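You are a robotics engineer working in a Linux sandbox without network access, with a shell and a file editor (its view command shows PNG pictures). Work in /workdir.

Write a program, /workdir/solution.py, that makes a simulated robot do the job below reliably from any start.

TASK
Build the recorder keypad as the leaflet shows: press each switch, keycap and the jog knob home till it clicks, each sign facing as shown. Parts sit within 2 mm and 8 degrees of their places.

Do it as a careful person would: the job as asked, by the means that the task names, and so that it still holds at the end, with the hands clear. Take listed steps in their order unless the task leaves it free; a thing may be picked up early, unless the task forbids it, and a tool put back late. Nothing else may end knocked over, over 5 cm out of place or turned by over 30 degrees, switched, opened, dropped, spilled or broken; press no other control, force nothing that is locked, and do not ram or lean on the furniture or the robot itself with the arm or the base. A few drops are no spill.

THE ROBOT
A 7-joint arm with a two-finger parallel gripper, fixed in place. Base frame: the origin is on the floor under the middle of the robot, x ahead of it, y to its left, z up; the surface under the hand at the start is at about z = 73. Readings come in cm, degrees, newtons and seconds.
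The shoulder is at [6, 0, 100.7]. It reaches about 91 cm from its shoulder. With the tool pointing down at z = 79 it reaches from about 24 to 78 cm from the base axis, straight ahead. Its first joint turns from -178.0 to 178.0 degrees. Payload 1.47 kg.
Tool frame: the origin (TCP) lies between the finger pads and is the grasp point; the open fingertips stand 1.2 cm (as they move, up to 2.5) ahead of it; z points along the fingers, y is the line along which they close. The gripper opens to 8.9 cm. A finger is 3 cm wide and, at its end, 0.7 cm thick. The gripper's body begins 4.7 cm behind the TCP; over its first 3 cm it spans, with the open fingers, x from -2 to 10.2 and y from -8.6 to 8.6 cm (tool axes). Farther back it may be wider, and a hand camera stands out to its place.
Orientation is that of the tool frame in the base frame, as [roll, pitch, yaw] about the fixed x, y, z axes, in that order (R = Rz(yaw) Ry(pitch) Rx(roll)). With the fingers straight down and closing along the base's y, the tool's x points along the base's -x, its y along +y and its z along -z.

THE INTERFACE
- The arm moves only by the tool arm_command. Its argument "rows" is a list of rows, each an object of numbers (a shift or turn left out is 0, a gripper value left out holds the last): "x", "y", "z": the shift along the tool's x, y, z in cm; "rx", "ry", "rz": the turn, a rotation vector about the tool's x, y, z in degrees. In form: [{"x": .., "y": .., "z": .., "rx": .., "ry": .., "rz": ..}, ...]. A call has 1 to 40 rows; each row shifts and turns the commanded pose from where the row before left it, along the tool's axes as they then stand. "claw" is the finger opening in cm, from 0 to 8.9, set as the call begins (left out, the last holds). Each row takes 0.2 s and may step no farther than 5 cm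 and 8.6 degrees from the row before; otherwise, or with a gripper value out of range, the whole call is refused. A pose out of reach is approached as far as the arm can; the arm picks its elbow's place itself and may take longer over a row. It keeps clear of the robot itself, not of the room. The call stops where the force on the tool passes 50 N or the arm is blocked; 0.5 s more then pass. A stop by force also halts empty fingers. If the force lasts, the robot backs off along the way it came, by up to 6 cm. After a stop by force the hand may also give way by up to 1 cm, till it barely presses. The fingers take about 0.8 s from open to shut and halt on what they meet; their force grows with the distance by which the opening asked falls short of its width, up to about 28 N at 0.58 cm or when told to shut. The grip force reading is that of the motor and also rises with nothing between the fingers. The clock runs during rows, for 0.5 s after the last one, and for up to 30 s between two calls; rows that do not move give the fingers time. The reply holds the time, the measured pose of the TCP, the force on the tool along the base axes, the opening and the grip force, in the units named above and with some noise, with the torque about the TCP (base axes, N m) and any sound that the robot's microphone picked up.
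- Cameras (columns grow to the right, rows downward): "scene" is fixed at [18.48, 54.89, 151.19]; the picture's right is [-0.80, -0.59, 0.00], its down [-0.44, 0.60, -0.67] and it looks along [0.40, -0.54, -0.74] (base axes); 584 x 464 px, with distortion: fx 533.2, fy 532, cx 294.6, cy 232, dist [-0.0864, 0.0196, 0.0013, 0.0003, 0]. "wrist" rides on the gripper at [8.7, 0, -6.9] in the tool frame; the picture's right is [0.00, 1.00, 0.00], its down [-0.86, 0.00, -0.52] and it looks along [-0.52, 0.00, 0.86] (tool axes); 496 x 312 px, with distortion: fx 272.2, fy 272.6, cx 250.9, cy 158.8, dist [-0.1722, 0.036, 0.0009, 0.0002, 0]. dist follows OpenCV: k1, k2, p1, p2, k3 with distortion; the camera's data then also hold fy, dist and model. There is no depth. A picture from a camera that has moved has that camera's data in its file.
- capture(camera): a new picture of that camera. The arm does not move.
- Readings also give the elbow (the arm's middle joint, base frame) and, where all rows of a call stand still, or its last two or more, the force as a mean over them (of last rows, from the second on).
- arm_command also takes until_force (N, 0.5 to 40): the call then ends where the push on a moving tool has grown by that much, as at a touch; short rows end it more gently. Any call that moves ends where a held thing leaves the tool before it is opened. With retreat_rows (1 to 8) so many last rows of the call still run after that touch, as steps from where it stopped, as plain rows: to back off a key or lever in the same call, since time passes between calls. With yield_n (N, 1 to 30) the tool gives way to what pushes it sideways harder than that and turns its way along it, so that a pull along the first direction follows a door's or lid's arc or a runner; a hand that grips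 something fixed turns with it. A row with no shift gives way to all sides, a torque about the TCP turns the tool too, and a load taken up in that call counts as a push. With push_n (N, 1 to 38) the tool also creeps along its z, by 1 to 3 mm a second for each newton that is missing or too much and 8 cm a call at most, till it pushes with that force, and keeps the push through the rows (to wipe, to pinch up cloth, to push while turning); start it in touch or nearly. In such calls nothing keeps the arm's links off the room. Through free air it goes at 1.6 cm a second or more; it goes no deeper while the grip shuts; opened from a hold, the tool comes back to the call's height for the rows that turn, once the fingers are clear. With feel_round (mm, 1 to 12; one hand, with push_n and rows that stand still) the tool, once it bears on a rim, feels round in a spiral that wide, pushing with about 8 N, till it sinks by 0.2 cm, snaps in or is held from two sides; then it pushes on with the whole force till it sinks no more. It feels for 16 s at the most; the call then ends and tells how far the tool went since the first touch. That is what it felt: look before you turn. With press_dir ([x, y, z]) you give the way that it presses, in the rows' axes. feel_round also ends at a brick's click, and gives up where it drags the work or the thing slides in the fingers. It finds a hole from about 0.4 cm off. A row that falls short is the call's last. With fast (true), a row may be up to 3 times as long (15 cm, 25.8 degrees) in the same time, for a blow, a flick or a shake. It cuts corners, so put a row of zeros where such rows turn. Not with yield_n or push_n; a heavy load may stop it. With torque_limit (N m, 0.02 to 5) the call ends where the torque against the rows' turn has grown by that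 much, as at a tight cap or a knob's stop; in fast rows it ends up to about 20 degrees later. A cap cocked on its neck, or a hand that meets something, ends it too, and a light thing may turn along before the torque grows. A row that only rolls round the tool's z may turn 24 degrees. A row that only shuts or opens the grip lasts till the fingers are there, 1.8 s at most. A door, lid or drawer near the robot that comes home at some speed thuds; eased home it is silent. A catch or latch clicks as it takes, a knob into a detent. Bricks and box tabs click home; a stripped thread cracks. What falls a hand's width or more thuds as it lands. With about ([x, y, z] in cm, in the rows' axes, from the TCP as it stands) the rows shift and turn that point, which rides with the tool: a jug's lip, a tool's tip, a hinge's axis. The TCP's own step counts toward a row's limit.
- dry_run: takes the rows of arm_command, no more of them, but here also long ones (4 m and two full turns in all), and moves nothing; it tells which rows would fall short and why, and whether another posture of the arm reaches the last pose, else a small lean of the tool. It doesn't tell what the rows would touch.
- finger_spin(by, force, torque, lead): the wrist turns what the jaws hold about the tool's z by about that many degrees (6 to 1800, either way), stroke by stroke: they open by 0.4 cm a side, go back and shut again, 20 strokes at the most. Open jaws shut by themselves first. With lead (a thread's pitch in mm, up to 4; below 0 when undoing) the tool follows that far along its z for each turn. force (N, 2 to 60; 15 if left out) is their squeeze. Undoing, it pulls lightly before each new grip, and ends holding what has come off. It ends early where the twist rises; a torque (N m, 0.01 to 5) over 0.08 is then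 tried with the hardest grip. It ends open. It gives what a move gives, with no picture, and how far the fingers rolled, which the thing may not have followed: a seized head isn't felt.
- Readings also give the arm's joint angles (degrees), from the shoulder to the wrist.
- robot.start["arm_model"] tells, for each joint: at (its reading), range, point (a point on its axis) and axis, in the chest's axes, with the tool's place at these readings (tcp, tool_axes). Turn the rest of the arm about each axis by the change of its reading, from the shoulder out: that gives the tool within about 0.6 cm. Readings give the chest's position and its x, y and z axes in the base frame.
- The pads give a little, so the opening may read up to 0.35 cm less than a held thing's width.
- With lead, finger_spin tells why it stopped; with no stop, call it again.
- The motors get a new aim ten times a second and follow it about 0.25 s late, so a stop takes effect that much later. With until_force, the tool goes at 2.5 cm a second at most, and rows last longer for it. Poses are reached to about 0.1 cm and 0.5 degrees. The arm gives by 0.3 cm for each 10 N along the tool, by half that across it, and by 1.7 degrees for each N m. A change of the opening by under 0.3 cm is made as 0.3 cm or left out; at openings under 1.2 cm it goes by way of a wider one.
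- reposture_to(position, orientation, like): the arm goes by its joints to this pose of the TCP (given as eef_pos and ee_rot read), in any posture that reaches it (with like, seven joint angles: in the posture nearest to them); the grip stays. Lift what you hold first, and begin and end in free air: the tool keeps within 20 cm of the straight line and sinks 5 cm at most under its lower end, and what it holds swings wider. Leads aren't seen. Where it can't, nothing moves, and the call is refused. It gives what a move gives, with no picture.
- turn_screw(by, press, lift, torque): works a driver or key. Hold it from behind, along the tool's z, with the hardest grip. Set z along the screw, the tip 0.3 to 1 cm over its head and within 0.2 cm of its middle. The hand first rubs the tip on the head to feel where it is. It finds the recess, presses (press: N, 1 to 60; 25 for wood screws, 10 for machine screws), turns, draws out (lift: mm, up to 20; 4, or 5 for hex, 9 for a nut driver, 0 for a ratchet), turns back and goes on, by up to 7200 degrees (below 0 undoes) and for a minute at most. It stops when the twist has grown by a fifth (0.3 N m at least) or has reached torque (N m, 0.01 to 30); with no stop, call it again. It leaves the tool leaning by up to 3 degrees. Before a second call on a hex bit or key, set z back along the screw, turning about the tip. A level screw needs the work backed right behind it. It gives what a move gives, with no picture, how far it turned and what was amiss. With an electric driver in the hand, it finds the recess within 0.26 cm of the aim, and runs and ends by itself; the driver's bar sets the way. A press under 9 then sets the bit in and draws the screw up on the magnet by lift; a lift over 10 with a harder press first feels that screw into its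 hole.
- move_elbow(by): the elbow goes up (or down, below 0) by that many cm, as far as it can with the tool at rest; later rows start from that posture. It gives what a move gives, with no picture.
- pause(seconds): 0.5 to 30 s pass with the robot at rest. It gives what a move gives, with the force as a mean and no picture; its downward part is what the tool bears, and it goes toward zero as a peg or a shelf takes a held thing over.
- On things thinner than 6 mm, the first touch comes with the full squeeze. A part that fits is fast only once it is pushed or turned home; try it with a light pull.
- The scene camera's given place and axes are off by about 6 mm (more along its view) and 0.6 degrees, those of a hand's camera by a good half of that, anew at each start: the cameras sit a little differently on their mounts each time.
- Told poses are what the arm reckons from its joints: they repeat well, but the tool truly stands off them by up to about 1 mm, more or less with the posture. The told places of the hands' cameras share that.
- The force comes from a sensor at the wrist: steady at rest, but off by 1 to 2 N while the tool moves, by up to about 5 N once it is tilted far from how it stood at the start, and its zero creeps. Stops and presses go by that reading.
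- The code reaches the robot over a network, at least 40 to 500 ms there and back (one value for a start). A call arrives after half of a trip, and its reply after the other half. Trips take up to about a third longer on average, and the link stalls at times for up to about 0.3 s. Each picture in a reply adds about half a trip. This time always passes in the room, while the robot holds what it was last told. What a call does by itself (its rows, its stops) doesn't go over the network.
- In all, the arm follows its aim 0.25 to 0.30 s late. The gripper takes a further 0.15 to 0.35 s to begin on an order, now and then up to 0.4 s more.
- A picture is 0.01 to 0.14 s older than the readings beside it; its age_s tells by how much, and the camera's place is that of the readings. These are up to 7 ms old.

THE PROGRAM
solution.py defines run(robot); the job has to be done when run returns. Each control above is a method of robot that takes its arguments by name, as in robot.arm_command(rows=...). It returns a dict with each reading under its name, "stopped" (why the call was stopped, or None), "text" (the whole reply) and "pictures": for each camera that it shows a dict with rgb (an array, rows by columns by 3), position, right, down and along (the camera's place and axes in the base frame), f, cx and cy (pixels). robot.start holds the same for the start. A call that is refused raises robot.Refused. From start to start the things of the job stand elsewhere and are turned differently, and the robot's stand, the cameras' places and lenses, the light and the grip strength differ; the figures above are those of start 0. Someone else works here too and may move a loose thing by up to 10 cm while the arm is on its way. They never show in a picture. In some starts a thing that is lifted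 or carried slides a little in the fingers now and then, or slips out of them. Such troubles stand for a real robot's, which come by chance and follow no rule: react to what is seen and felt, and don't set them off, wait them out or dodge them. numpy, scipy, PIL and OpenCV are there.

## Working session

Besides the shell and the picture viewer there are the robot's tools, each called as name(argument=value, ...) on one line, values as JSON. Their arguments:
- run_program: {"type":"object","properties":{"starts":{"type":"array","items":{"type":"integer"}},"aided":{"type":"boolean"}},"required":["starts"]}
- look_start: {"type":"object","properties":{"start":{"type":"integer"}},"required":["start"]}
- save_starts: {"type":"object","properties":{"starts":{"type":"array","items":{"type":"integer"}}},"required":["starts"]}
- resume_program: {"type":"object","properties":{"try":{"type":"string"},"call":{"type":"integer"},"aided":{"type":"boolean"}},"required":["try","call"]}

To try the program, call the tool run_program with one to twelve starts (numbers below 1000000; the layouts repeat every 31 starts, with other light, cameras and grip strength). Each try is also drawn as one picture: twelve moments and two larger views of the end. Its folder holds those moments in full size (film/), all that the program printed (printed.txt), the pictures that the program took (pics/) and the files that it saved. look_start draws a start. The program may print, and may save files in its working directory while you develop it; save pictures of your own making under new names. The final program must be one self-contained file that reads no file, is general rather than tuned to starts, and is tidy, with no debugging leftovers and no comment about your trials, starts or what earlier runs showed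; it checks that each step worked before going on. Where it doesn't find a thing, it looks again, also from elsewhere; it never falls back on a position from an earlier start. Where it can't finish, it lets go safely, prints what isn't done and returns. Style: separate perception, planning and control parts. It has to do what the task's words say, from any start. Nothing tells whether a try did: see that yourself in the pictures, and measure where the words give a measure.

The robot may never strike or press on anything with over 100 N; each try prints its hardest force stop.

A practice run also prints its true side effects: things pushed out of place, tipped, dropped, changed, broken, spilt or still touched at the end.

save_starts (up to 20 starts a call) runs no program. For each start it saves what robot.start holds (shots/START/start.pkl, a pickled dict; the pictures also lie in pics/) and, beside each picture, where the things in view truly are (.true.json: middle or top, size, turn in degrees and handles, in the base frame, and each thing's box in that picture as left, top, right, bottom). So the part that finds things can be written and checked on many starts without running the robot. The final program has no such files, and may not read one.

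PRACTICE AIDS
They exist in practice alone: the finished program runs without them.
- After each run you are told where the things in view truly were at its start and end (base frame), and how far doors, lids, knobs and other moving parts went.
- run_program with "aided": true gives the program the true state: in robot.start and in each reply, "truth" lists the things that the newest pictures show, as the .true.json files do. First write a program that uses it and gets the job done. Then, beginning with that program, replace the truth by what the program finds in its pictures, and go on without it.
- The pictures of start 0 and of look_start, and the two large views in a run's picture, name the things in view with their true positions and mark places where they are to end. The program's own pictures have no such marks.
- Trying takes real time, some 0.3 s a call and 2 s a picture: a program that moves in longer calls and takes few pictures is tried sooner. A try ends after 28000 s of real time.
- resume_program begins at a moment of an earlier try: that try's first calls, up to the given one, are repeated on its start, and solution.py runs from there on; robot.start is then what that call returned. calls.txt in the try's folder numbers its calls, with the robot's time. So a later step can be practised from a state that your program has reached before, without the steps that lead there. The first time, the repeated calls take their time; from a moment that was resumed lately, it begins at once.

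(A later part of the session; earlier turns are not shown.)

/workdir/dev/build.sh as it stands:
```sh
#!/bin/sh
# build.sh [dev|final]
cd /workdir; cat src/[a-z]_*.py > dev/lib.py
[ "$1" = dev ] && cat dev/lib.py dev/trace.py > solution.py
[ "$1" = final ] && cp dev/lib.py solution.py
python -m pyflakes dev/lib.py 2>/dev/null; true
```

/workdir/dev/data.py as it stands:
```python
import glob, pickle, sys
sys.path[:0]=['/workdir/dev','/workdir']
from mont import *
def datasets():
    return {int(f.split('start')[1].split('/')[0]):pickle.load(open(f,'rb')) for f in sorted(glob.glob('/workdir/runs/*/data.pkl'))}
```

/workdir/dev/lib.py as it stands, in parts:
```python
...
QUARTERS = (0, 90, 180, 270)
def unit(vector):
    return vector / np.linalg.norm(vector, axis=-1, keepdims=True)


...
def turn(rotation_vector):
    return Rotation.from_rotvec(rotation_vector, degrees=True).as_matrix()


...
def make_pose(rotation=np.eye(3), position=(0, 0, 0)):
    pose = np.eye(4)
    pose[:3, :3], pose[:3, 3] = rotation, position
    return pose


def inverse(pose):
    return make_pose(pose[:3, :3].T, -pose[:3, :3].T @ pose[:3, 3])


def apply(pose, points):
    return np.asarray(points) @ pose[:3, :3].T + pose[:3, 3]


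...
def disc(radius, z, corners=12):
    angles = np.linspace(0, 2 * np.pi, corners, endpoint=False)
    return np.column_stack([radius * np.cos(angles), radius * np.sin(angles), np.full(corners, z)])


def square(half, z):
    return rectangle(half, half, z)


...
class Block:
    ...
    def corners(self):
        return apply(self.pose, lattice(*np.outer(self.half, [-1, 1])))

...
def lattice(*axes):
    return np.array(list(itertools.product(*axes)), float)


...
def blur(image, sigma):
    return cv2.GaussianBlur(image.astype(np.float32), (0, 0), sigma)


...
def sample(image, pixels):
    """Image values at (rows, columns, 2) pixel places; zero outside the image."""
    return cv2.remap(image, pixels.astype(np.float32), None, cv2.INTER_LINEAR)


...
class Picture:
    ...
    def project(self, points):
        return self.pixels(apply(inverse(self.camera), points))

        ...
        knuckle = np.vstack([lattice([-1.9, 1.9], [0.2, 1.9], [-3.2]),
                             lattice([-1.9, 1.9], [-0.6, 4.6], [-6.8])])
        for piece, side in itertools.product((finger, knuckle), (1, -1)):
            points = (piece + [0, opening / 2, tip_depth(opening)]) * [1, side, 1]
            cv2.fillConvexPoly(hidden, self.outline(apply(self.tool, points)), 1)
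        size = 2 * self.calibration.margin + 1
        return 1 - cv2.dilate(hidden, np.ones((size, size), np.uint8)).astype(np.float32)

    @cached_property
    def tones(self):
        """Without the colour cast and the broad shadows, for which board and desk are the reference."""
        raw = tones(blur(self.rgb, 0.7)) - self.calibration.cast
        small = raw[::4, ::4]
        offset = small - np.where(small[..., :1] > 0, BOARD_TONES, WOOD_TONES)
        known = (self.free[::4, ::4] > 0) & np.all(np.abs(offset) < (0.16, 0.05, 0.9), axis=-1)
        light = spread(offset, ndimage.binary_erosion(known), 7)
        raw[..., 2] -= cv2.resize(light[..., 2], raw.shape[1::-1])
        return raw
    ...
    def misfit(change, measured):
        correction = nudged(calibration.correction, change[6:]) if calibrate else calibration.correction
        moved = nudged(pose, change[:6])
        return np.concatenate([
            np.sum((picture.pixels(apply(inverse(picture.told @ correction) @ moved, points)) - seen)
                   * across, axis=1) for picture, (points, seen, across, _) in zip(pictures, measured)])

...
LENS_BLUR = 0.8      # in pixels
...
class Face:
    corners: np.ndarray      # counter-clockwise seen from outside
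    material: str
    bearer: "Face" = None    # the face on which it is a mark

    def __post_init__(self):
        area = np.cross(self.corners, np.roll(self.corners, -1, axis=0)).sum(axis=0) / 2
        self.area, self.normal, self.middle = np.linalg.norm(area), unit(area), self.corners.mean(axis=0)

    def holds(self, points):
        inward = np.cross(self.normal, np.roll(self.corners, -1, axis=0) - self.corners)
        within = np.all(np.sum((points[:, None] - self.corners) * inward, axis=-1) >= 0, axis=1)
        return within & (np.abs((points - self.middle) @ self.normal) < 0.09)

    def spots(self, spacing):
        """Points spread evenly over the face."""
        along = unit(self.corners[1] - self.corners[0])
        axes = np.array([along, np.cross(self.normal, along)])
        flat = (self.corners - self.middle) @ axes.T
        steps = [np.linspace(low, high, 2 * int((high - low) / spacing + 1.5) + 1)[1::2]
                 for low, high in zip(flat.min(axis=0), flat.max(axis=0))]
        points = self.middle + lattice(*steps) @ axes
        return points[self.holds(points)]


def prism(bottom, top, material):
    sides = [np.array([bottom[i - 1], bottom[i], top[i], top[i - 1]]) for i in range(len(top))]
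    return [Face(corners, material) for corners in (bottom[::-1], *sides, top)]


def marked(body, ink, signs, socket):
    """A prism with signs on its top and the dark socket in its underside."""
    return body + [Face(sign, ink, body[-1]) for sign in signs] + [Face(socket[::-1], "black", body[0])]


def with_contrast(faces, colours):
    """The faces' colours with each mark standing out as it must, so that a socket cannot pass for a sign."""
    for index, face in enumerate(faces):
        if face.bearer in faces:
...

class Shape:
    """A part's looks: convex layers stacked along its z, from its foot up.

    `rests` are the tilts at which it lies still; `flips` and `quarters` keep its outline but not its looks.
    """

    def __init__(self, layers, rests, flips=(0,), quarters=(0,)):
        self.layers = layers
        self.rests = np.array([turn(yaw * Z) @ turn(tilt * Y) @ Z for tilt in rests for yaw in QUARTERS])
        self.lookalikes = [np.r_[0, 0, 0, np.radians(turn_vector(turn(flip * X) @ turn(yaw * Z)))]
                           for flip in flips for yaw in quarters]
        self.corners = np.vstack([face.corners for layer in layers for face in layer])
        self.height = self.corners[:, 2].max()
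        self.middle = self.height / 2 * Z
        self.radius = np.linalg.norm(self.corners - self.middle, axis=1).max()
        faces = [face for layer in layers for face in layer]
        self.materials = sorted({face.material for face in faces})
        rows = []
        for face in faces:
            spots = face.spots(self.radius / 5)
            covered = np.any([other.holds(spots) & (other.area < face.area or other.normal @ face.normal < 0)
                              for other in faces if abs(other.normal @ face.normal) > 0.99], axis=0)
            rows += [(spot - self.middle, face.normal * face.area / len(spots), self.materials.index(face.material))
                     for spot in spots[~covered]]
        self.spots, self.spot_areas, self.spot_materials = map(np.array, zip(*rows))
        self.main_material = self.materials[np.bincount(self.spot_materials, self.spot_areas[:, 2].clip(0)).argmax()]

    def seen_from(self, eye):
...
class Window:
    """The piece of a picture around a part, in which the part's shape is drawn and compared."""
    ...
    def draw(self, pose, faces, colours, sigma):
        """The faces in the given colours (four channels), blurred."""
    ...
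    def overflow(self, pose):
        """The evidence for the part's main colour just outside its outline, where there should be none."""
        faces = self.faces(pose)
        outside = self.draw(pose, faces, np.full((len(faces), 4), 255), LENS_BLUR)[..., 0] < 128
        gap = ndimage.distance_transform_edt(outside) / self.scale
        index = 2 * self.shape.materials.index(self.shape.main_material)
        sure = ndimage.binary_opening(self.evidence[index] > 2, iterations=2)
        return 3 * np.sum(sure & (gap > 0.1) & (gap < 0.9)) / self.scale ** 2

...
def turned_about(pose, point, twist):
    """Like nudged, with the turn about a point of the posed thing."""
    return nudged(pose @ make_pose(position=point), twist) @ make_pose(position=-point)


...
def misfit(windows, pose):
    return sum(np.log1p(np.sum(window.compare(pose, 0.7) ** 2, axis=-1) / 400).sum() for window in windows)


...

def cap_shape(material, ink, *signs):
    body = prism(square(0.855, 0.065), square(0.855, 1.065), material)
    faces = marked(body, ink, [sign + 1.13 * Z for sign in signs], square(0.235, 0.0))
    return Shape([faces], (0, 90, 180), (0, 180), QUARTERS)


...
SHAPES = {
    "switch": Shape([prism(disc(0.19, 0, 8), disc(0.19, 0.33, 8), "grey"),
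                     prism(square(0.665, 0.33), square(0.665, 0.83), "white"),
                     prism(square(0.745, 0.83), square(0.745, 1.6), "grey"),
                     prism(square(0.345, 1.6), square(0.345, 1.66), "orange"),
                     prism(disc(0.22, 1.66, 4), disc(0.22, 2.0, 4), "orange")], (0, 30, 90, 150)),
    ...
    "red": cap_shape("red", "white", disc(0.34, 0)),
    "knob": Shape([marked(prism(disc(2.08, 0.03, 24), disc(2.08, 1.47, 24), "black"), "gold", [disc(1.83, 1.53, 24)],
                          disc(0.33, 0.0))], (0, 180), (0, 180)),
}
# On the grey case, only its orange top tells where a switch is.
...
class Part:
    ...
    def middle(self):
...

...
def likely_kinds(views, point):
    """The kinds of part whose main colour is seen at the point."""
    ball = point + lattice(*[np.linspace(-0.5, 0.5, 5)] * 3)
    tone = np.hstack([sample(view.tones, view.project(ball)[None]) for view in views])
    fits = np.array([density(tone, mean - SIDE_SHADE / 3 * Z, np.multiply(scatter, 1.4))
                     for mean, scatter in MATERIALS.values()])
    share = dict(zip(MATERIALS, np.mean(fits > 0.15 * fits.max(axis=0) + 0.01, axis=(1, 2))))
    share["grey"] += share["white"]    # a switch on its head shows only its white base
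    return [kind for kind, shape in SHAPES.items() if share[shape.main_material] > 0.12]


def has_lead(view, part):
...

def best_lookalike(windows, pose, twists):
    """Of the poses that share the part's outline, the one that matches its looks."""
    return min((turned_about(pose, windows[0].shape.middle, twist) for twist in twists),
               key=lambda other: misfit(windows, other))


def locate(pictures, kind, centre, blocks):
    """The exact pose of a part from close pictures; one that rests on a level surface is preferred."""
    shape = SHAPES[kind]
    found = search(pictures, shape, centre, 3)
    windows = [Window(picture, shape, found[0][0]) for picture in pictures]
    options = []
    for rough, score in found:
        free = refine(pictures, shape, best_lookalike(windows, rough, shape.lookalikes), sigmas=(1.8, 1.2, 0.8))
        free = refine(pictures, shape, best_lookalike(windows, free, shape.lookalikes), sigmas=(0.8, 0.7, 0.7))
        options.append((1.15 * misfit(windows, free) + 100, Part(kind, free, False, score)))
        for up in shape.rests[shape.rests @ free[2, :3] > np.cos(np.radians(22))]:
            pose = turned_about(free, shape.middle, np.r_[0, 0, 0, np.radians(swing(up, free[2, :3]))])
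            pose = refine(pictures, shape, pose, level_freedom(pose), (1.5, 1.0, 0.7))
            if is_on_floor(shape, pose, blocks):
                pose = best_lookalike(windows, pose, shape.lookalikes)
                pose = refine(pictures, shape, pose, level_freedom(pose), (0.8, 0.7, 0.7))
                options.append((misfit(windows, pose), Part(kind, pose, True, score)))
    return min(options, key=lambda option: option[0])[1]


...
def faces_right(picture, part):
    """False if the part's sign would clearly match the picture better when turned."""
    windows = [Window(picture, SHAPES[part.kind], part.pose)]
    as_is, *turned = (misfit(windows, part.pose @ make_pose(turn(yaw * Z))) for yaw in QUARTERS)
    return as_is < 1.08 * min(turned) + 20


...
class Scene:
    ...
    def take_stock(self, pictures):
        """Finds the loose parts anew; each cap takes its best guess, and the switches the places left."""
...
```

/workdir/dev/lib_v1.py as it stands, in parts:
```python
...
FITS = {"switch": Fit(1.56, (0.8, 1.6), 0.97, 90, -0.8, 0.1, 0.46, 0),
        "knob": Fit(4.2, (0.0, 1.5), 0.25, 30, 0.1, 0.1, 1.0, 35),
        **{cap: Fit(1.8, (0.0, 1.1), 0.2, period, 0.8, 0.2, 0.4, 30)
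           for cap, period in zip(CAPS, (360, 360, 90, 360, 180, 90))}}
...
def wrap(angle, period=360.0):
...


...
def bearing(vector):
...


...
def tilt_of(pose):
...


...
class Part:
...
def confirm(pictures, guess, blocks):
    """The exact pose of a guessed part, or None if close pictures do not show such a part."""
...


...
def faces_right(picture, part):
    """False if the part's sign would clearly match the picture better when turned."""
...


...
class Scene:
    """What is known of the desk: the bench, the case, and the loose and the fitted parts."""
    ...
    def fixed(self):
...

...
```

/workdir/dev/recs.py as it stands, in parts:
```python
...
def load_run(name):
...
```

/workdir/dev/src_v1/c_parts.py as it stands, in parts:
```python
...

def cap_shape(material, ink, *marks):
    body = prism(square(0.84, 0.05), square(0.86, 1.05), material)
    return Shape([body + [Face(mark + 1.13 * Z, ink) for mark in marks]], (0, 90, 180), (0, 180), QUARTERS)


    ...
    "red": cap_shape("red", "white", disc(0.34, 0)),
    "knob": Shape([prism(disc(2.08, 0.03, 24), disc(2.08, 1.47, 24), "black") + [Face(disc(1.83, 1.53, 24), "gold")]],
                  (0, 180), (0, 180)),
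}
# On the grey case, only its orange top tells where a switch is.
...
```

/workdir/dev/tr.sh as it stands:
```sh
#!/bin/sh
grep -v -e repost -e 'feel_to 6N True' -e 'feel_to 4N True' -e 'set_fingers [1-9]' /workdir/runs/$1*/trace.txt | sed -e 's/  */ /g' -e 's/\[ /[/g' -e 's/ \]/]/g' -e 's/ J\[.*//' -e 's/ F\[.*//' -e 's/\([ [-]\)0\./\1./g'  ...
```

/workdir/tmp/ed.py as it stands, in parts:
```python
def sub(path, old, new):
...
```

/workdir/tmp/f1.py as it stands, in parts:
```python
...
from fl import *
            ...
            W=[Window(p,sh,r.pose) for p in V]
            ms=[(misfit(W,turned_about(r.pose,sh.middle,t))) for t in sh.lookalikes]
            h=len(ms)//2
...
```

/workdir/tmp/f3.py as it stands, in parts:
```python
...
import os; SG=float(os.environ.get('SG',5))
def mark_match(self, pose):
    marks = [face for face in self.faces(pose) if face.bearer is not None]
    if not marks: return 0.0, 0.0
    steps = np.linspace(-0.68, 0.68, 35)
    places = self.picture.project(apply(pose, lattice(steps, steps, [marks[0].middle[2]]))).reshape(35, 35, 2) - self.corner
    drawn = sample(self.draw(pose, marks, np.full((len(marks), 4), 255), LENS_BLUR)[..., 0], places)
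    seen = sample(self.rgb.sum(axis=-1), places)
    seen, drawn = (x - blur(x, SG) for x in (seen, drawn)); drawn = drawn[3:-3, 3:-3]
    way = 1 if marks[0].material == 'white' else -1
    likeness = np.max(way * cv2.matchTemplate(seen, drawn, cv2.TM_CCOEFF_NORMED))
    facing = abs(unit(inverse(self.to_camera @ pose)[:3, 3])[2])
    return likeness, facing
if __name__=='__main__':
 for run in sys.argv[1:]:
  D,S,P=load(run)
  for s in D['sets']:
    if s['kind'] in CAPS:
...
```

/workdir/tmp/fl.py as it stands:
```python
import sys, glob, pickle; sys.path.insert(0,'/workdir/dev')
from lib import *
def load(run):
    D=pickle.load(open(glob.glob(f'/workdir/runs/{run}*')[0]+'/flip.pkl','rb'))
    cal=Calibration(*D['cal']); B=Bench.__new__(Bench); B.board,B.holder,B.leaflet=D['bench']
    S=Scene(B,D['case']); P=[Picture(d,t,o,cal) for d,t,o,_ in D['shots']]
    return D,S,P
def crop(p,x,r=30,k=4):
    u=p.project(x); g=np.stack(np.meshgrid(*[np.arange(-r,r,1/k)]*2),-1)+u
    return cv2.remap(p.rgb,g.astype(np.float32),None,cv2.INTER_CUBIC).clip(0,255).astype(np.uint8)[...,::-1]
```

```bash
cd /workdir && cp dev/src_v1/c_parts.py src/c_parts.py && python - <<'E'
import sys; sys.path.insert(0,'tmp')
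from ed import sub
f='c_parts.py'
sub(f,'''    material: str

    def __post_init__''','''    material: str
    mark: int = 0          # 1 for a light mark on another face, -1 for a dark one

    def __post_init__''')
sub(f,'''class Shape:
''','''def marked(body, ink, signs, socket):
    """A prism with signs on its top and the dark socket in its underside."""
    signs = [Face(sign, ink, 1 if ink in ("white", "gold") else -1) for sign in signs]
    return body + signs + [Face(socket[::-1], "black", -1)]


class Shape:
''')
sub(f,'''        self.main_material = self.materials[np.bincount(self.spot_materials, self.spot_areas[:, 2].clip(0)).argmax()]
''','''
    def main_material(self, side):
        return self.materials[np.bincount(self.spot_materials, (self.spot_areas @ side).clip(0)).argmax()]
''')
sub(f,'self.shape.materials.index(self.shape.main_material)','self.shape.materials.index(self.shape.main_material(pose[2, :3]))')
sub(f,'''    @cached_property
    def evidence(self):''','''    def mark_match(self, pose):
        """How well the marks on the face that shows agree with the picture; they may sit a little off."""
        marks = [face for face in self.faces(pose) if face.mark]
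        if not marks:
            return 0.0
        steps = np.linspace(-1, 1, 35) * max(0.68, 1.15 * marks[0].corners[:, 0].max())
        patch = lattice(steps, steps, [marks[0].middle[2]]).reshape(len(steps), len(steps), 3)
        drawing = marks[0].mark * self.draw(pose, marks, np.full((len(marks), 4), 255), LENS_BLUR)
        images = (sample(image.sum(axis=-1), self.picture.project(apply(pose, patch)) - self.corner)
                  for image in (self.rgb, drawing))
        seen, drawn = (image - blur(image, 4.5) for image in images)
        likeness = cv2.matchTemplate(seen, drawn[3:-3, 3:-3], cv2.TM_CCOEFF_NORMED).max()
        return -np.log(1.01 - likeness) * unit(inverse(self.to_camera @ pose)[:3, 3])[2] ** 2

    @cached_property
    def evidence(self):''')
sub(f,'''def cap_shape(material, ink, *marks):
    body = prism(square(0.84, 0.05), square(0.86, 1.05), material)
    return Shape([body + [Face(mark + 1.13 * Z, ink) for mark in marks]], (0, 90, 180), (0, 180), QUARTERS)
''','''def cap_shape(material, ink, *signs):
    body = prism(square(0.84, 0.05), square(0.86, 1.05), material)
    faces = marked(body, ink, [sign + 1.13 * Z for sign in signs], square(0.235, 0.0))
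    return Shape([faces], (0, 90, 180), (0, 180), QUARTERS)
''')
sub(f,'''    "knob": Shape([prism(disc(2.08, 0.03, 24), disc(2.08, 1.47, 24), "black") + [Face(disc(1.83, 1.53, 24), "gold")]],
                  (0, 180), (0, 180)),
''','''    "knob": Shape([marked(prism(disc(2.08, 0.03, 24), disc(2.08, 1.47, 24), "black"), "gold", [disc(1.83, 1.53, 24)],
                          disc(0.32, 0.0))], (0, 180), (0, 180)),
''')
f='c_search.py'
sub(f,'''    share["grey"] += share["white"]    # a switch on its head shows only its white base
    return [kind for kind, shape in SHAPES.items() if share[shape.main_material] > 0.12]
''','''    return [kind for kind, shape in SHAPES.items()
            if sum(share[material] for material in {shape.main_material(Z), shape.main_material(-Z)}) > 0.12]
''')
sub(f,'"""The kinds of part whose main colour is seen at the point."""','"""The kinds of part whose colour, from above or from below, is seen at the point."""')
sub(f,'''    """Of the poses that share the part's outline, the one that matches its looks."""
    return min((turned_about(pose, windows[0].shape.middle, twist) for twist in twists),
               key=lambda other: misfit(windows, other))
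''','''    """Of the poses that share the part's outline, the one that matches its sign or its socket."""
    shape = windows[0].shape
    return max((turned_about(pose, shape.middle, twist) for twist in shape.lookalikes),
               key=lambda other: sum(window.mark_match(other) for window in windows))
''')
sub(f,'def best_lookalike(windows, pose, twists):','def best_lookalike(windows, pose):')
sub(f,'best_lookalike(windows, rough, shape.lookalikes)','best_lookalike(windows, rough)')
sub(f,'best_lookalike(windows, free, shape.lookalikes)','best_lookalike(windows, free)')
sub(f,'''                pose = best_lookalike(windows, pose, shape.lookalikes)
''','''                pose = best_lookalike(windows, pose)
''')
sub(f,'''    windows = [Window(picture, SHAPES[part.kind], part.pose)]
    as_is, *turned = (misfit(windows, part.pose @ make_pose(turn(yaw * Z))) for yaw in QUARTERS)
    return as_is < 1.08 * min(turned) + 20
''','''    window = Window(picture, SHAPES[part.kind], part.pose)
    return window.mark_match(part.pose) > window.mark_match(best_lookalike([window], part.pose)) - 0.5
''')
E
sh dev/build.sh; grep -n "main_material" dev/lib.py; sed -i 's/ms=\[(misfit(W,turned_about(r.pose,sh.middle,t))) for t in sh.lookalikes\]/ms=[-sum(w.mark_match(turned_about(r.pose,sh.middle,t)) for w in W) for t in sh.lookalikes]/; s/:5.0f}/:5.1f}/g' tmp/f1.py; python tmp/f1.py 035 036; for f in v17 v18 v21 v30 v41; do echo "== $f"; cat tmp/$f.py; done
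```

```text
667:    def main_material(self, side):
754:        index = 2 * self.shape.materials.index(self.shape.main_material(pose[2, :3]))
949:            if sum(share[material] for material in {shape.main_material(Z), shape.main_material(-Z)}) > 0.12]
side blue    T  0   0r  -4.6/  0.3 s9.6 |   0r  -6.8/  0.4 s9.7 |   0r -10.4/  0.6 s9.4
side black   T 90   0r  -0.9/  0.1 s7.2 |   0r  -1.2/  0.1 s7.1 |   0r  -1.2/  0.1 s6.6
side green   T 90   1r  -0.8/  0.1 s8.1 |   0r  -1.0/  0.1 s8.0 |   0r  -1.0/  0.1 s7.5
side yellow  T  0   0r  -4.7/ -0.6 s10.2 |   0r  -7.1/ -0.9 s10.0 |   0r  -9.3/ -1.3 s9.7
side red     T  0   0r  -5.7/  0.5 s9.4 |   0r  -8.4/  0.8 s9.5 |   0r -12.0/  1.1 s9.2
head blue    T 90   0r  -0.8/  0.1 s7.7 |   0r  -1.0/  0.1 s7.5 |   0r  -1.0/  0.1 s7.0
head black   T180   0r  -2.9/  0.5 s9.6 |   0r  -4.4/  0.7 s9.6 |   0r  -6.8/  1.0 s9.6
head green   T180   0r  -3.8/  0.4 s10.0 |   0r  -6.0/  0.6 s10.0 |   0r  -8.7/  0.9 s9.7
head yellow  T 90   1r  -0.7/ -0.1 s8.0 |   0r  -0.8/ -0.1 s7.8 |   0r  -0.8/ -0.1 s7.1
head red     T 90   1r  -0.9/  0.1 s7.6 |   0r  -1.2/  0.1 s7.6 |   0r  -1.1/  0.1 s7.1
r0 knob    T 81   0   -0.4/ -0.0 s17.5 |   0   -0.4/ -0.1 s18.3 |   0   -1.3/ -0.2 s17.5
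r0 white   T 90   1r  -0.7/ -0.2 s9.0 |   0r  -0.9/ -0.3 s8.9 |   0r  -3.2/ -1.2 s9.0
r0 yellow  T  0   0r  -4.3/ -0.7 s10.1 |   0r  -6.9/ -1.0 s10.0 |   0r  -6.9/ -1.0 s10.0
r0 blue    T 90   0r  -0.9/  0.0 s7.4 |   0r  -1.1/  0.1 s7.4 |   0r  -3.9/  0.2 s7.7
r0 red     T 90   0r  -1.1/  0.1 s6.4 |   0r  -1.4/  0.1 s7.1 |   0r  -4.3/  0.5 s7.3
r0 black   T 90   1r  -1.1/  0.1 s7.3 |   0r  -1.4/  0.1 s6.1 |   0r  -4.4/  0.5 s7.3
r1 knob    T180   0r  -5.7/  0.1 s32.1 |   0r  -8.6/ -0.1 s31.1 |   0r  -8.6/ -0.1 s31.1
r1 white   T180   6   -4.5/ -1.2 s10.9 |   5   -6.2/ -1.7 s10.9 |   5   -6.2/ -1.7 s10.9
r1 yellow  T 90   1r  -0.9/ -0.1 s7.3 |   1r  -1.1/ -0.2 s7.2 |   0r  -3.6/ -0.6 s7.1
r1 blue    T180   0r  -3.3/  0.3 s9.4 |   0r  -4.7/  0.4 s9.8 |   0r  -4.7/  0.4 s9.8
r1 red     T180   0r  -4.5/  0.6 s9.0 |   0r  -6.1/  0.8 s8.6 |   0r  -6.1/  0.8 s8.6
r2 yellow  T180   0r  -2.9/ -0.4 s9.3 |   0r  -4.6/ -0.7 s9.3 |   0r  -4.6/ -0.7 s9.3
== v17
import sys; sys.path[:0]=['/workdir/dev']
from parts import *
D=datasets(); S=pickle.load(open('tmp/scenes.pkl','rb')); ims=[]
for k,d in D.items():
    t0=time.time(); m=S[k][0]; Ps=[Picture(p['pic'],p['tool'],p['w'],m) for p in d['pics'] if p['tag'] in('survey',)]
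    B=dict(S[k][2].blocks(),case=block_under(S[k][1],CASE_HALF)); plan=Plan()
    F=find_parts(Ps,plan,lay_out_things(Ps,plan,B),B)
    T=[t for t in d['truth'] if t['name'] in('key switch','jog knob') or 'keycap' in t['name']]
    print(k,len(F),round(time.time()-t0,1)); hit=set(); good=[];bad=[]
    for g in F:
        c=g.middle
        i=np.argmin([np.linalg.norm(c-t['centre']) for t in T]); e=np.linalg.norm(c-T[i]['centre'])
        if e<1.2 and g.kind in T[i]['name']: hit.add(i); good.append(f'{g.kind[:3]}{g.score:.1f}')
        elif e>2: bad.append(f"{g.kind[:3]}{g.score:.1f}@{T[i]['name'][:5] if e<2 else c[:2].round()}")
    print('  good',*good); print('  bad',*bad)
    print('  missed',[(t['name'],t['centre']) for i,t in enumerate(T) if i not in hit])
== v18
import sys; sys.path[:0]=['/workdir/dev']
from parts import *
I=instances(); rng=np.random.default_rng(2); S=pickle.load(open('tmp/scenes.pkl','rb')); n=int(sys.argv[1]); tt=[]
for it in I:
    k=it['start']; B=dict(S[k][2].blocks(),case=block_under(S[k][1],CASE_HALF)); t=it['t']
    t0=time.time(); c=np.array(t['centre']); p=locate(it['pics'][:n],it['kind'],c+rng.normal(0,.2,3),B); tt.append(time.time()-t0)
    per={'switch':90,'black':90,'red':90,'yellow':180,'knob':1}.get(it['kind'],360)
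    dy=wrap(bearing(p.pose[:3,0])-t['yaw'],per) if t['tilt']!=90 else 0
    g=guess_parts(it['pics'][:n],p.middle)
    ok=abs(tilt_of(p.pose)-t['tilt'])<2 and abs(dy)<2 and np.linalg.norm(p.middle-c)<.2 and g and max(g,key=lambda x:x.score).kind==it['kind']
    if not ok: print(k,it['kind'],f"T{t['tilt']}>{tilt_of(p.pose):.0f} dy{dy:.0f}",p.resting,(p.middle-c)*10,f'{p.score:.1f}',*[f'{x.kind}{x.score:.1f}' for x in g])
print(np.mean(tt),np.max(tt))
== v21
import sys; sys.path[:0]=['/workdir/dev']
from recs import *
ims=[]
for k in load_run(sys.argv[1])[2]:
    if k['name']=='sight' and (len(sys.argv)<3 or str(k['last']) in sys.argv[2:]):
        w=Window(k['pics'][0],SHAPES[k['kind']],k['out'])
        a=cv2.resize((w.rgb*(.6+.4*w.free[...,None])).astype(np.uint8),(192,192),interpolation=cv2.INTER_CUBIC)[...,::-1]
        ims+=[cv2.putText(a.copy(),str(k['last']),(2,12),0,.45,(0,255,255)),overlay(k['pics'][0],SHAPES[k['kind']],k['out'])[0]]
montage(ims,8,'tmp/m.png')
== v30
import sys; sys.path[:0]=['/workdir/dev']
from recs import *
ims=[]; start,rec,kept,caps=load_run(sys.argv[1]); want=dict(a.split(':') for a in sys.argv[2:]); case=None
for k in kept:
    if k['name']=='sight' and k['hand'] and str(k['last']) in want:
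        S=k['scene']; P=k['pics'][0]; S.steps_done=n=int(want[str(k['last'])]); S.case=S.case if case is None else case; S.follow_case(P,STEPS[n][1]); case=S.case
        c=P.project(apply(S.case,STEPS[n][1])).round().astype(int); sc=3; o=np.array([c[0]-50,max(0,c[1]-60)])
        im=cv2.resize((1.3*P.rgb).clip(0,255).astype(np.uint8)[o[1]:o[1]+120,o[0]:o[0]+100],None,fx=sc,fy=sc,interpolation=cv2.INTER_CUBIC)[...,::-1].copy()
        E=case_edges(n); pts,seen,_,_=measure_edges(P,S.case,E,2.5)
        for Q,col in ((P.project(apply(S.case,E[:,:3])),(255,0,255)),(seen,(0,255,0))):
            for q in Q: cv2.circle(im,tuple((((q-o+.5)*sc-.5)*16).astype(int).tolist()),20,col,-1,cv2.LINE_AA,4)
        ims.append(im); print(apply(S.case,STEPS[n][1]),P.camera[:3,3])
montage(ims,5,'tmp/m.png')
== v41
import sys; sys.path[:0]=['/workdir/dev']
from recs import *
# RUN x y z half pics...
start,rec,kept,caps=load_run(sys.argv[1]); pt=np.array([float(a) for a in sys.argv[2:5]]); h=float(sys.argv[5]); ims=[]
C=kept[0]['pics'][0].calibration
for n in map(int,sys.argv[6:]):
    v=Picture(*caps[n-1][:3],C); c=v.project(pt); s=np.linspace(-h,h,380)
    ims.append((1.2*sample(v.rgb,np.stack(np.meshgrid(s,s),-1)+c)).clip(0,255).astype(np.uint8)[...,::-1]); print(n,v.camera[:3,3].round(1))
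montage(ims,4,'tmp/m.png')
```

```bash
cd /workdir && cat dev/recs.py; head -20 dev/parts.py; cat > tmp/f4.py <<'E'
import sys; sys.path.insert(0,'/workdir/tmp')
from fl import *
import time
for run in sys.argv[1:]:
  D,S,P=load(run)
  for s in D['sets']:
    if s['kind'] is None:
        t0=time.time(); S.take_stock([P[i] for i in s['shots']])
        T={(t['name'],tuple(t['centre'])):t for i in s['shots'] for t in D['shots'][i][3] if 'keycap' in t['name'] or t['name'] in('key switch','jog knob')}
        out=[]
        for (n,c),t in T.items():
            g=[p for p in S.loose if p.kind in n and np.linalg.norm(p.middle-c)<1.2]
            if n!='key switch' or not g: out.append(f"{n[:5]}T{t['tilt']}:"+(f"{g[0].score:.1f}" if g else 'MISSED'))
        extra=[f'{p.kind}{p.middle[:2].round()}{p.score:.1f}' for p in S.loose if not any(p.kind in n and np.linalg.norm(p.middle-c)<1.2 for n,c in T)]
        print(run,*out,'EXTRA',*extra,round(time.time()-t0))
E
python tmp/f4.py 035 036
```

```text
from parts import *
def load_rec(name):
    d=glob.glob(f'/workdir/runs/{name}*')[0]; start,rec,kept=pickle.load(open(d+'/rec.pkl','rb'))
    F=sorted(glob.glob(d+'/pics/*_wrist.png'),key=lambda f:int(f.split('/')[-1].split('_')[0]))[1:]
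    for f,r in zip(F,[r for n,_,r in rec if n=='capture']): r['pictures']['wrist']['rgb']=cv2.imread(f)[...,::-1].copy()
    return start,rec,kept
def load_run(name):
    start,rec,kept=load_rec(name); caps=[]; last=start
    for n,kw,r in rec:
        if n=='capture': caps.append((r['pictures']['wrist'],make_pose(Rotation.from_euler('xyz',last['ee_rot'],degrees=True).as_matrix(),last['eef_pos']),last['gripper_width'],r.get('truth',[])))
        elif isinstance(r,dict): last=r
    for k in kept:
        C=Calibration(*k['cal']); cs=caps[k['last']-k['n']:k['last']]
        if 'tools' in k: cs=[c for c in caps[:k['last']] if any(np.allclose(c[1],t) for t in k['tools'])]
        k['pics']=[Picture(*c[:3],C) for c in cs]; k['truth']=cs[-1][3]; k['run']=name
        if 'bench' in k:
            B=Bench.__new__(Bench); B.board,B.holder,B.leaflet=k['bench']; S=Scene(B,k['case']); S.steps_done=k['done']
        k['scene']=S
    return start,rec,kept,caps
from data import *; from lib import *; import time
np.set_printoptions(suppress=True,precision=2,linewidth=200)
def instances(D=None):
    D=D or datasets(); S=pickle.load(open('/workdir/tmp/scenes.pkl','rb')); out=[]
    for k,d in D.items():
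        m=S[k][0]; G={}
        for p in d['pics']:
            if isinstance(p['tag'],tuple): G.setdefault(p['tag'],[]).append(p)
        for tag,ps in G.items():
            t=[t for t in ps[-1]['truth'] if tuple(t['centre'])==tag[2]]
            if not t: continue
            kind={'key switch':'switch','jog knob':'knob'}.get(tag[1],tag[1].split()[0])
            out.append(dict(start=k,kind=kind,t=t[0],pics=[Picture(p['pic'],p['tool'],p['w'],m) for p in ps]))
    return out
def true_upright(t):
    return make_pose(turn(t['yaw']*Z),[*t['centre'][:2],t['foot_top_z'][0]])
def overlay(pic,shape,pose,sc=3):
    w=Window(pic,shape,pose); r=w.compare(pose,.3)
    a=cv2.resize(w.rgb.astype(np.uint8),(64*sc,64*sc),interpolation=cv2.INTER_CUBIC); s=64*sc/w.size
    for f in w.faces(pose):
035 whiteT0:8.7 blue T0:7.2 blackT90:5.6 greenT90:7.8 yelloT0:7.3 red kT0:7.1 jog kT0:19.4 EXTRA 10
035 whiteT0:5.8 blue T90:6.8 blackT180:8.3 greenT180:9.3 yelloT90:6.9 red kT90:6.6 jog kT0:22.2 EXTRA 6
036 whiteT90:8.6 blue T90:6.2 blackT90:5.5 greenT0:8.6 yelloT0:7.3 red kT90:5.8 jog kT81:15.1 EXTRA 10
036 whiteT180:10.6 blue T180:9.1 blackT90:6.1 greenT0:9.4 yelloT90:5.7 red kT180:8.6 jog kT180:31.7 EXTRA 7
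036 whiteT180:10.8 blue T180:8.6 blackT90:5.9 greenT0:9.2 yelloT180:8.8 red kT180:8.0 jog kT180:26.8 EXTRA 6
```

```bash
cd /workdir && timeout 560 python tmp/v18.py 2 2>&1 | tail -30
```

```text
37 yellow T23>29 dy3 False [ 0.68  1.04 -0.04] 9.8 yellow9.2
42 white T41>46 dy1 False [0.19 1.26 1.13] 7.3 switch3.6 white9.2
42 blue T0>0 dy0 True [0.17 1.02 1.76] 9.2 switch0.5 blue9.3
46 white T31>36 dy-1 False [ 0.43  0.15 -1.19] 10.1 switch6.1 white10.0
48 white T32>35 dy-0 False [-0.01  0.54  1.34] 10.7 white10.4
48 switch T30>30 dy-2 True [0.58 0.27 0.51] 5.7 switch5.8 black3.8
0.8986859928477894 1.8950324058532715
```

```bash
cd /workdir && ls runs | grep -E "^0(2[1-9]|3[0-2])" | tr '\n' ' '; cat > tmp/f5.py <<'E'
import sys; sys.path[:0]=['/workdir/dev']
from recs import *
import lib_v1 as old
for run in sys.argv[1:]:
    start,rec,kept,caps=load_run(run); n=0; fr=[]; d=[]
    for k in kept:
        S=k['scene']
        if k['name']=='take_stock':
            S.take_stock(k['pics']); new=list(S.loose); old.Scene.take_stock(S,k['pics']); was=S.loose
            same=lambda a,L: any(a.kind==b.kind and np.linalg.norm(a.middle-b.middle)<1 for b in L)
            f=lambda L,M: [f'{p.kind}{p.middle[:2].round()}{p.score:.1f}' for p in L if not same(p,M)]
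            if f(new,was)+f(was,new): print(' stock',k['last'],'new',*f(new,was),'lost',*f(was,new))
        elif k['name']=='confirm' and k['kind']!='switch':
            r=confirm(k['pics'],Part(k['kind'],k['pose']),S.fixed()); n+=1
            if r is None or k['out'] is None:
                if (r is None)!=(k['out'] is None): print(' confirm',k['last'],k['kind'],r is None)
                continue
            o=Part(k['kind'],k['out']); e=np.linalg.norm(r.middle-o.middle); dy=wrap(bearing(r.pose[:3,0])-bearing(o.pose[:3,0]),1 if r.kind=='knob' else FITS[r.kind].period)
            if e>.04 or abs(dy)>1.5 or abs(tilt_of(r.pose)-tilt_of(o.pose))>2: print(' confirm',k['last'],k['kind'],round(e,2),round(dy),round(tilt_of(o.pose)),round(tilt_of(r.pose)))
        elif k['name']=='sight' and k['seated'] and k['kind']!='switch':
            w=Window(k['pics'][0],SHAPES[k['kind']],k['out']); m=[w.mark_match(turned_about(k['out'],w.shape.middle,t)) for t in w.shape.lookalikes]
            q=FITS[k['kind']].period//90 or 9
            fr.append(f"{k['kind'][:3]}{m[0]:.1f}/{max(x for i,x in enumerate(m) if i>3 or i%q):.1f}{'' if faces_right(k['pics'][0],Part(k['kind'],k['out'])) else '!!'}")
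    print(run,n,*fr,flush=True)
E
(python tmp/f5.py 025 026_start114 026_start110 029 > tmp/f5a.txt 2>&1 &) ; timeout 550 python tmp/f5.py 030_start98 030_start99 031_start96 031_start141 032; sleep 5; cat tmp/f5a.txt
```

```text
021_start16 022_start84 023_start84 024_start84 025_start100 026_start110 026_start114 027_start114 028_start114 029_start123 030_start98 030_start99 031_start141 031_start96 032_start154  confirm 92 red 0.01 39 90 90
 confirm 93 red 0.01 -37 90 90
030_start98 9 whi2.4/0.8 blu3.1/0.7 bla3.8/-0.3 gre3.7/0.7 yel3.1/0.6 red3.6/-0.3 kno0.6/0.0
 confirm 100 black 0.07 -3 8 0
 confirm 125 yellow 0.01 89 30 29
 confirm 126 yellow 0.02 0 24 27
030_start99 16 whi2.2/0.7 blu3.5/0.7 bla3.9/-0.3 gre3.3/0.7 yel3.1/0.6 red3.9/-0.3 kno0.7/0.0
031_start96 8 whi2.3/0.8 blu3.4/0.7 bla3.9/-0.3 gre3.7/0.7 yel3.1/0.6 red4.0/-0.3 kno0.8/0.1
 confirm 72 white 0.1 -90 17 32
 confirm 73 white 0.16 90 0 32
031_start141 9 whi2.3/0.7 blu2.5/0.7 bla3.0/-0.2 gre2.5/0.7 yel2.7/0.6 red3.0/-0.3 kno0.7/0.2
 confirm 107 black 0.1 -5 23 31
032 11 whi2.2/0.7 blu3.1/0.7 bla3.6/-0.2 gre3.0/0.7 yel3.1/0.6 red3.4/-0.3 kno0.5/0.1
025 11 whi2.3/0.8 blu2.9/0.6 bla3.3/-0.2 gre3.2/0.7 yel3.0/0.6 red3.2/-0.3 kno0.3/0.1
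 confirm 132 blue 0.14 -101 39 117
026_start114 9 whi2.2/0.8 blu0.6/0.4 blu3.1/0.7 bla3.7/-0.2 gre3.6/0.7 yel3.0/0.6 red3.6/-0.3 kno0.5/0.2
 confirm 88 white 0.05 -91 23 33
 confirm 101 black 0.04 0 0 3
026_start110 9 whi2.2/0.9 blu3.6/0.8 bla3.9/-0.3 gre3.7/0.8 yel3.2/0.6 red4.0/-0.3 kno0.4/0.0
```

```bash
cd /workdir && cat > tmp/f6.py <<'E'
import sys; sys.path[:0]=['/workdir/dev']
from recs import *
import lib_v1 as old
ims=[]
for run,L in (('030_start99',(100,125)),('031_start141',(72,73)),('026_start114',(132,133)),('026_start110',(88,101))):
    for k in load_run(run)[2]:
        if k['name']=='confirm' and k['last'] in L:
            r=confirm(k['pics'],Part(k['kind'],k['pose']),k['scene'].fixed()); o=old.confirm(k['pics'],Part(k['kind'],k['pose']),k['scene'].fixed())
            t=[t for t in k['truth'] if k['kind']+' keycap' in t['name']][0]
            f=lambda p: f"y{bearing(p.pose[:3,0]):.0f} T{tilt_of(p.pose):.0f} {p.resting} e{(p.middle-t['centre'])}"
            print(run,k['last'],k['kind'],'true',t['yaw'],t['tilt'],'| new',f(r),'| old',f(o))
E
python tmp/f6.py
```

```text
030_start99 100 black true 153.0 0 | new y-28 T0 True e[ 0.16 -0.01  0.31] | old y-114 T8 False e[0.19 0.05 0.31]
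030_start99 125 yellow true -35.0 23 | new y-30 T29 False e[0.16 0.03 0.24] | old y-119 T30 False e[0.15 0.02 0.24]
031_start141 72 white true 26.0 30 | new y27 T32 False e[ 0.05 -0.04  0.03] | old y117 T17 False e[ 0.02 -0.02 -0.07]
031_start141 73 white true 26.0 30 | new y27 T32 False e[ 0.04 -0.04  0.04] | old y-63 T0 True e[-0.01 -0.01 -0.11]
026_start114 132 blue true 74.0 0 | new y62 T117 False e[-0.01 -0.02  0.05] | old y164 T39 False e[-0.    0.03  0.19]
026_start114 133 blue true 74.0 0 | new y74 T0 True e[-0.02  0.05  0.08] | old y74 T0 True e[-0.02  0.05  0.08]
026_start110 88 white true 26.0 30 | new y26 T33 False e[-0.09  0.03  0.08] | old y117 T23 False e[-0.1   0.04  0.03]
026_start110 101 black true 158.0 0 | new y-21 T3 False e[-0.06 -0.05 -0.11] | old y-22 T0 True e[-0.09 -0.05 -0.13]
```

```bash
cd /workdir && sh dev/build.sh dev && awk '{ if (length($0) > 120) print FILENAME": "FNR }' dev/lib.py; tail -2 runs/036_start142/calls.txt
```

```text
365 701.0 s arm_command
366 703.2 s arm_command
```

resume_program(try="036_start142", call=366, aided=true)

```text
start 142: the program ran to its end; ended at 2119 s after 753 calls; force stops 0; side effects: none; picture: runs/037_start142/film.png
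truly, at the start (base frame, cm): keypad case middle [59.0, 2.3, 75.4], turned -90.0 degrees; key switch middle [62.9, 20.6, 74.8], turned -140.0 degrees; key switch middle [75.2, 15.6, 73.8], turned 4.0 degrees; key switch middle [71.2, -16.4, 74.8], turned -88.0 degrees; key switch middle [68.8, -11.7, 74.8], turned -73.0 degrees; key switch middle [64.2, -14.0, 74.8], turned 180.0 degrees; key switch middle [73.1, 10.0, 74.0], turned -95.0 degrees; white keycap middle [62.2, -18.8, 74.3], turned -87.0 degrees; blue keycap middle [54.4, 22.2, 74.3], turned -179.0 degrees; black keycap middle [47.6, 20.9, 74.2], turned -151.0 degrees; green keycap middle [49.4, -26.5, 74.3], turned 63.0 degrees; yellow keycap middle [74.4, -10.1, 73.5], turned -78.0 degrees; red keycap middle [45.0, -14.8, 73.5], turned -79.0 degrees; jog knob middle [49.8, 28.1, 74.5], turned 101.0 degrees
truly, at the end (base frame, cm): keypad case middle [59.0, 2.3, 75.4], turned -90.0 degrees; key switch middle [59.7, -1.1, 76.2], turned -90.0 degrees; white keycap middle [59.6, 10.9, 77.4], turned -89.0 degrees; blue keycap middle [59.6, 8.5, 77.4], turned -90.0 degrees; black keycap middle [59.6, 6.1, 77.4], turned 89.0 degrees; green keycap middle [59.6, 3.7, 77.4], turned -91.0 degrees; yellow keycap middle [59.6, 1.3, 77.4], turned -90.0 degrees; red keycap middle [59.7, -1.1, 77.4], turned -90.0 degrees; jog knob middle [59.3, -5.3, 76.8], turned -175.0 degrees; blue work board middle [60.0, 2.3, 73.4], turned -90.0 degrees; switch holder middle [68.5, 2.3, 74.4], turned -90.0 degrees; orange patch plug middle [73.2, -23.9, 73.6], turned 180.0 degrees; orange patch plug middle [77.4, -23.9, 73.6], turned 180.0 degrees; keypad leaflet middle [88.6, 2.6, 86.3], turned -91.0 degrees; blue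 patch plug middle [81.6, -23.9, 73.6], turned 180.0 degrees; blue patch plug middle [85.8, -23.9, 73.6], turned 180.0 degrees
The keypad is built: all 13 parts clicked home.
```

```bash
cd /workdir && python - <<'E'
import json,glob,pickle
for s in range(31):
    L=[t for f in glob.glob(f'shots/{s}/pics/*.true.json') for t in (lambda d: d if isinstance(d,list) else d.get('things',d.get('truth',[])))(json.load(open(f))) if 'leaflet' in t['name']]
    print(s,L[0]['centre'] if L else None, end='; ')
print()
D=pickle.load(open('runs/036_start142/flip.pkl','rb'))
print(sorted({(tuple(t['centre']),t['yaw']) for s in D['shots'] for t in s[3] if 'leaflet' in t['name']}))
D=pickle.load(open('runs/035_start150/flip.pkl','rb'))
print(sorted({(tuple(t['centre']),t['yaw']) for s in D['shots'] for t in s[3] if 'leaflet' in t['name']}))
E
sh dev/ts.sh 037 | cut -c1-220
```

```text
0 None; 1 None; 2 None; 3 None; 4 None; 5 None; 6 None; 7 None; 8 None; 9 None; 10 None; 11 None; 12 None; 13 None; 14 None; 15 None; 16 None; 17 None; 18 None; 19 None; 20 None; 21 None; 22 None; 23 None; 24 None; 25 None; 26 None; 27 None; 28 None; 29 None; 30 None; 
[]
[((88.1, 12.2, 86.3), -90.0)]
 stock kno27.9 whi10.8 gre9.2 blu8.9 yel8.8 red8.0 bla6.1 swi6.7 swi5.7 swi5.4 swi5.3 swi5.1 swi2.8 5s
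36 758s p16 swi1: C3(T90r s6.3)T90 sta(h109>109 60>30 o2.46) sta(h177>109 10>10 o2.46) S(.03,1,1.9) g1.55 f2=-.49
53 805s p20 swi1: C3(T90r s7.0)T90 sta(h109>112 60>30 o2.46) S(.01,1,2.4) g1.55 f2=-.53
72 841s p24 swi1: C2(T0r s6.4)T0 fit(h24>90 0>0 o2.46) S(.03,2,3.1) g1.55 H(.08,4,1.1) case.83 case.67 <4,-1,27> <3,-7,1> S(.04,0,1.3) f2=-.5 snap@14
97 886s p29 swi2: C2(T0r s6.0)T0 fit(h86>90 0>0 o2.46) S(.01,0,2.1) g1.55 H(.00,4,1.2) case.86 case.74 <-2,1,3> S(.02,0,1.3) f2=-.48 snap@18
122 928s p34 swi3: C2(T0r s6.1)T0 fit(h2>90 0>0 o2.46) S(.04,0,2.0) g1.55 H(.12,11,1.1) case.89 case.81 <-8,2,35> <-5,7,32> <7,-7,27> <10,-3,-2> S(.15,0,1.2) f2=-.52 snap@14
160 992s p39 swi4: C2(T0r s5.5)T0 fit(h-1>90 0>0 o2.46) S(.02,1,2.5) g1.55 H(.13,2,1.6) case.93 case.89 <-1,1,35> <0,12,35> <-2,-3,37> <2,5,35> <1,-27,37> <2,-23,36> <1,-7,35> <4,-2,34> <-13,-9,34> <-14,-2,33> <22,2,26> 
211 1082s p44 swi5: C2(T0r s6.4)T0 fit(h41>90 0>0 o2.46) S(.03,0,3.3) g1.55 H(.01,6,1.8) case.93 case.93 <-2,3,14> S(.04,0,1.3) f2=-.36 snap@14
238 1128s p49 swi6: C2(T0r s4.7)T0 fit(h-73>-90 0>0 o2.46) S(.04,0,1.9) g1.55 H(.04,7,1.2) case.86 case.75 <0,1,26> <-2,7,-3> S(.05,0,1.5) f2=-.51 snap@18
268 1183s p54 whi: C3(T180r s11.0)T180 sta(h74>64 10>50 o2.70) sta(h-119>-106 60>30 o2.70) S(.03,0,1.7) g1.81 f2=-.46
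287 1220s p58 whi: C3(T99 s8.5)T90 sta(h76>67 10>50 o2.70) S(.07,2,1.4) g1.81 f2=-.35
311 1280s p64 whi: C2(T0r s10.0)T0 fit(h67>90 0>0 o2.70) S(.01,0,1.9) g1.81 H(.01,5,1.0) case.83 case1.00 <5,51,27> <1,-2,5> S(.05,0,1.7) f2=-.38 snap@18
348 1342s p69 blu: C3(T180r s9.2)T180 sta(h-110>-100 10>50 o2.70) sta(h83>70 60>30 o2.70) S(.03,0,1.9) g1.81 f2=-.6
365 1377s p73 blu: C3(T90r s7.5)T90 sta(h-109>-106 10>50 o2.70) S(.01,0,1.7) g1.81 f2=-.43
388 1427s p79 blu: C2(T0r s9.8)T0 fit(h-16>90 0>0 o2.70) S(.01,0,1.9) g1.81 H(.13,0,1.6) case.84 case1.00 <-3,40,16> <-1,-1,-7> S(.08,0,1.7) f2=-.51 snap@18
421 1486s p84 bla: C3(T90r s7.1)T90 sta(h120>109 10>50 o2.70) S(.01,0,2.4) g1.81 f2=-.49
445 1542s p90 bla: C2(T0r s9.6)T0 fit(h109>90 0>0 o2.70) S(.03,0,3.1) g1.81 H(.14,1,1.7) case.90 case1.00 <-1,45,24> <-8,0,18> <-5,5,2> S(.02,0,1.9) f2=-.41 snap@18
478 1598s p95 gre: C2(T0r s10.0)T0 fit(h-117>90 0>0 o2.70) S(.05,0,1.9) g1.81 H(.20,0,1.5) case.91 case.93 <-4,47,11> <4,0,-11> S(.11,0,1.9) f2=-.53 snap@18
516 1672s p100 yel: C3(T180r s9.4)T180 sta(h-110>-100 10>50 o2.70) sta(h71>70 60>30 o2.70) S(.08,0,2.0) g1.81 f2=-.7
538 1711s p104 yel: C3(T90r s7.6)T90 sta(h-107>-106 10>50 o2.70) S(.05,1,1.6) g1.81 f2=-.44
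561 1762s p110 yel: C2(T0r s10.2)T0 fit(h-16>90 0>0 o2.70) S(.01,1,1.8) g1.81 H(.10,2,1.1) case.94 case.97 <5,42,14> <2,-4,-14> S(.12,0,1.8) f2=-.56 snap@18
599 1828s p115 red: C3(T180r s8.9)T180 sta(h-71>-61 10>50 o2.70) sta(h109>109 60>30 o2.70) S(.05,0,1.9) g1.81 f2=-.5
618 1865s p119 red: C3(T90r s7.9)T90 sta(h-71>-58 10>50 o2.70) S(.02,0,1.7) g1.81 f2=-.33
639 1907s p125 red: C2(T0r s9.8)T0 fit(h-59>-90 0>0 o2.70) S(.02,0,2.7) g1.81 H(.09,2,1.3) case.88 case.70 <2,49,7> <-2,-11,10> <-2,-14,9> <-2,7,2> <-2,5,-15> S(.01,0,2.0) f2=-.54 snap@18
680 1976s p130 jog: C3(T180r s30.8)T180 sta(h139>70 30>25 o5.10) sta(h-58>139 50>40 o5.10) S(.01,2,3.0) g4.2 f2=-.34
698 2019s p134 jog: C3(T89 s15.3)T90 sta(h139>112 30>24 o5.10) S(.08,0,1.7) g4.12 f2=-.54
720 2057s p138 jog: C2(T0r s29.7)T0 fit(h-42>-90 0>0 o5.10) S(.03,1,4.3) g4.16 H(.06,1,1.4) case.67 case.00 <-2,2,72> <-7,13,31> S(.17,0,1.3) f2=-.16 snap@22
```

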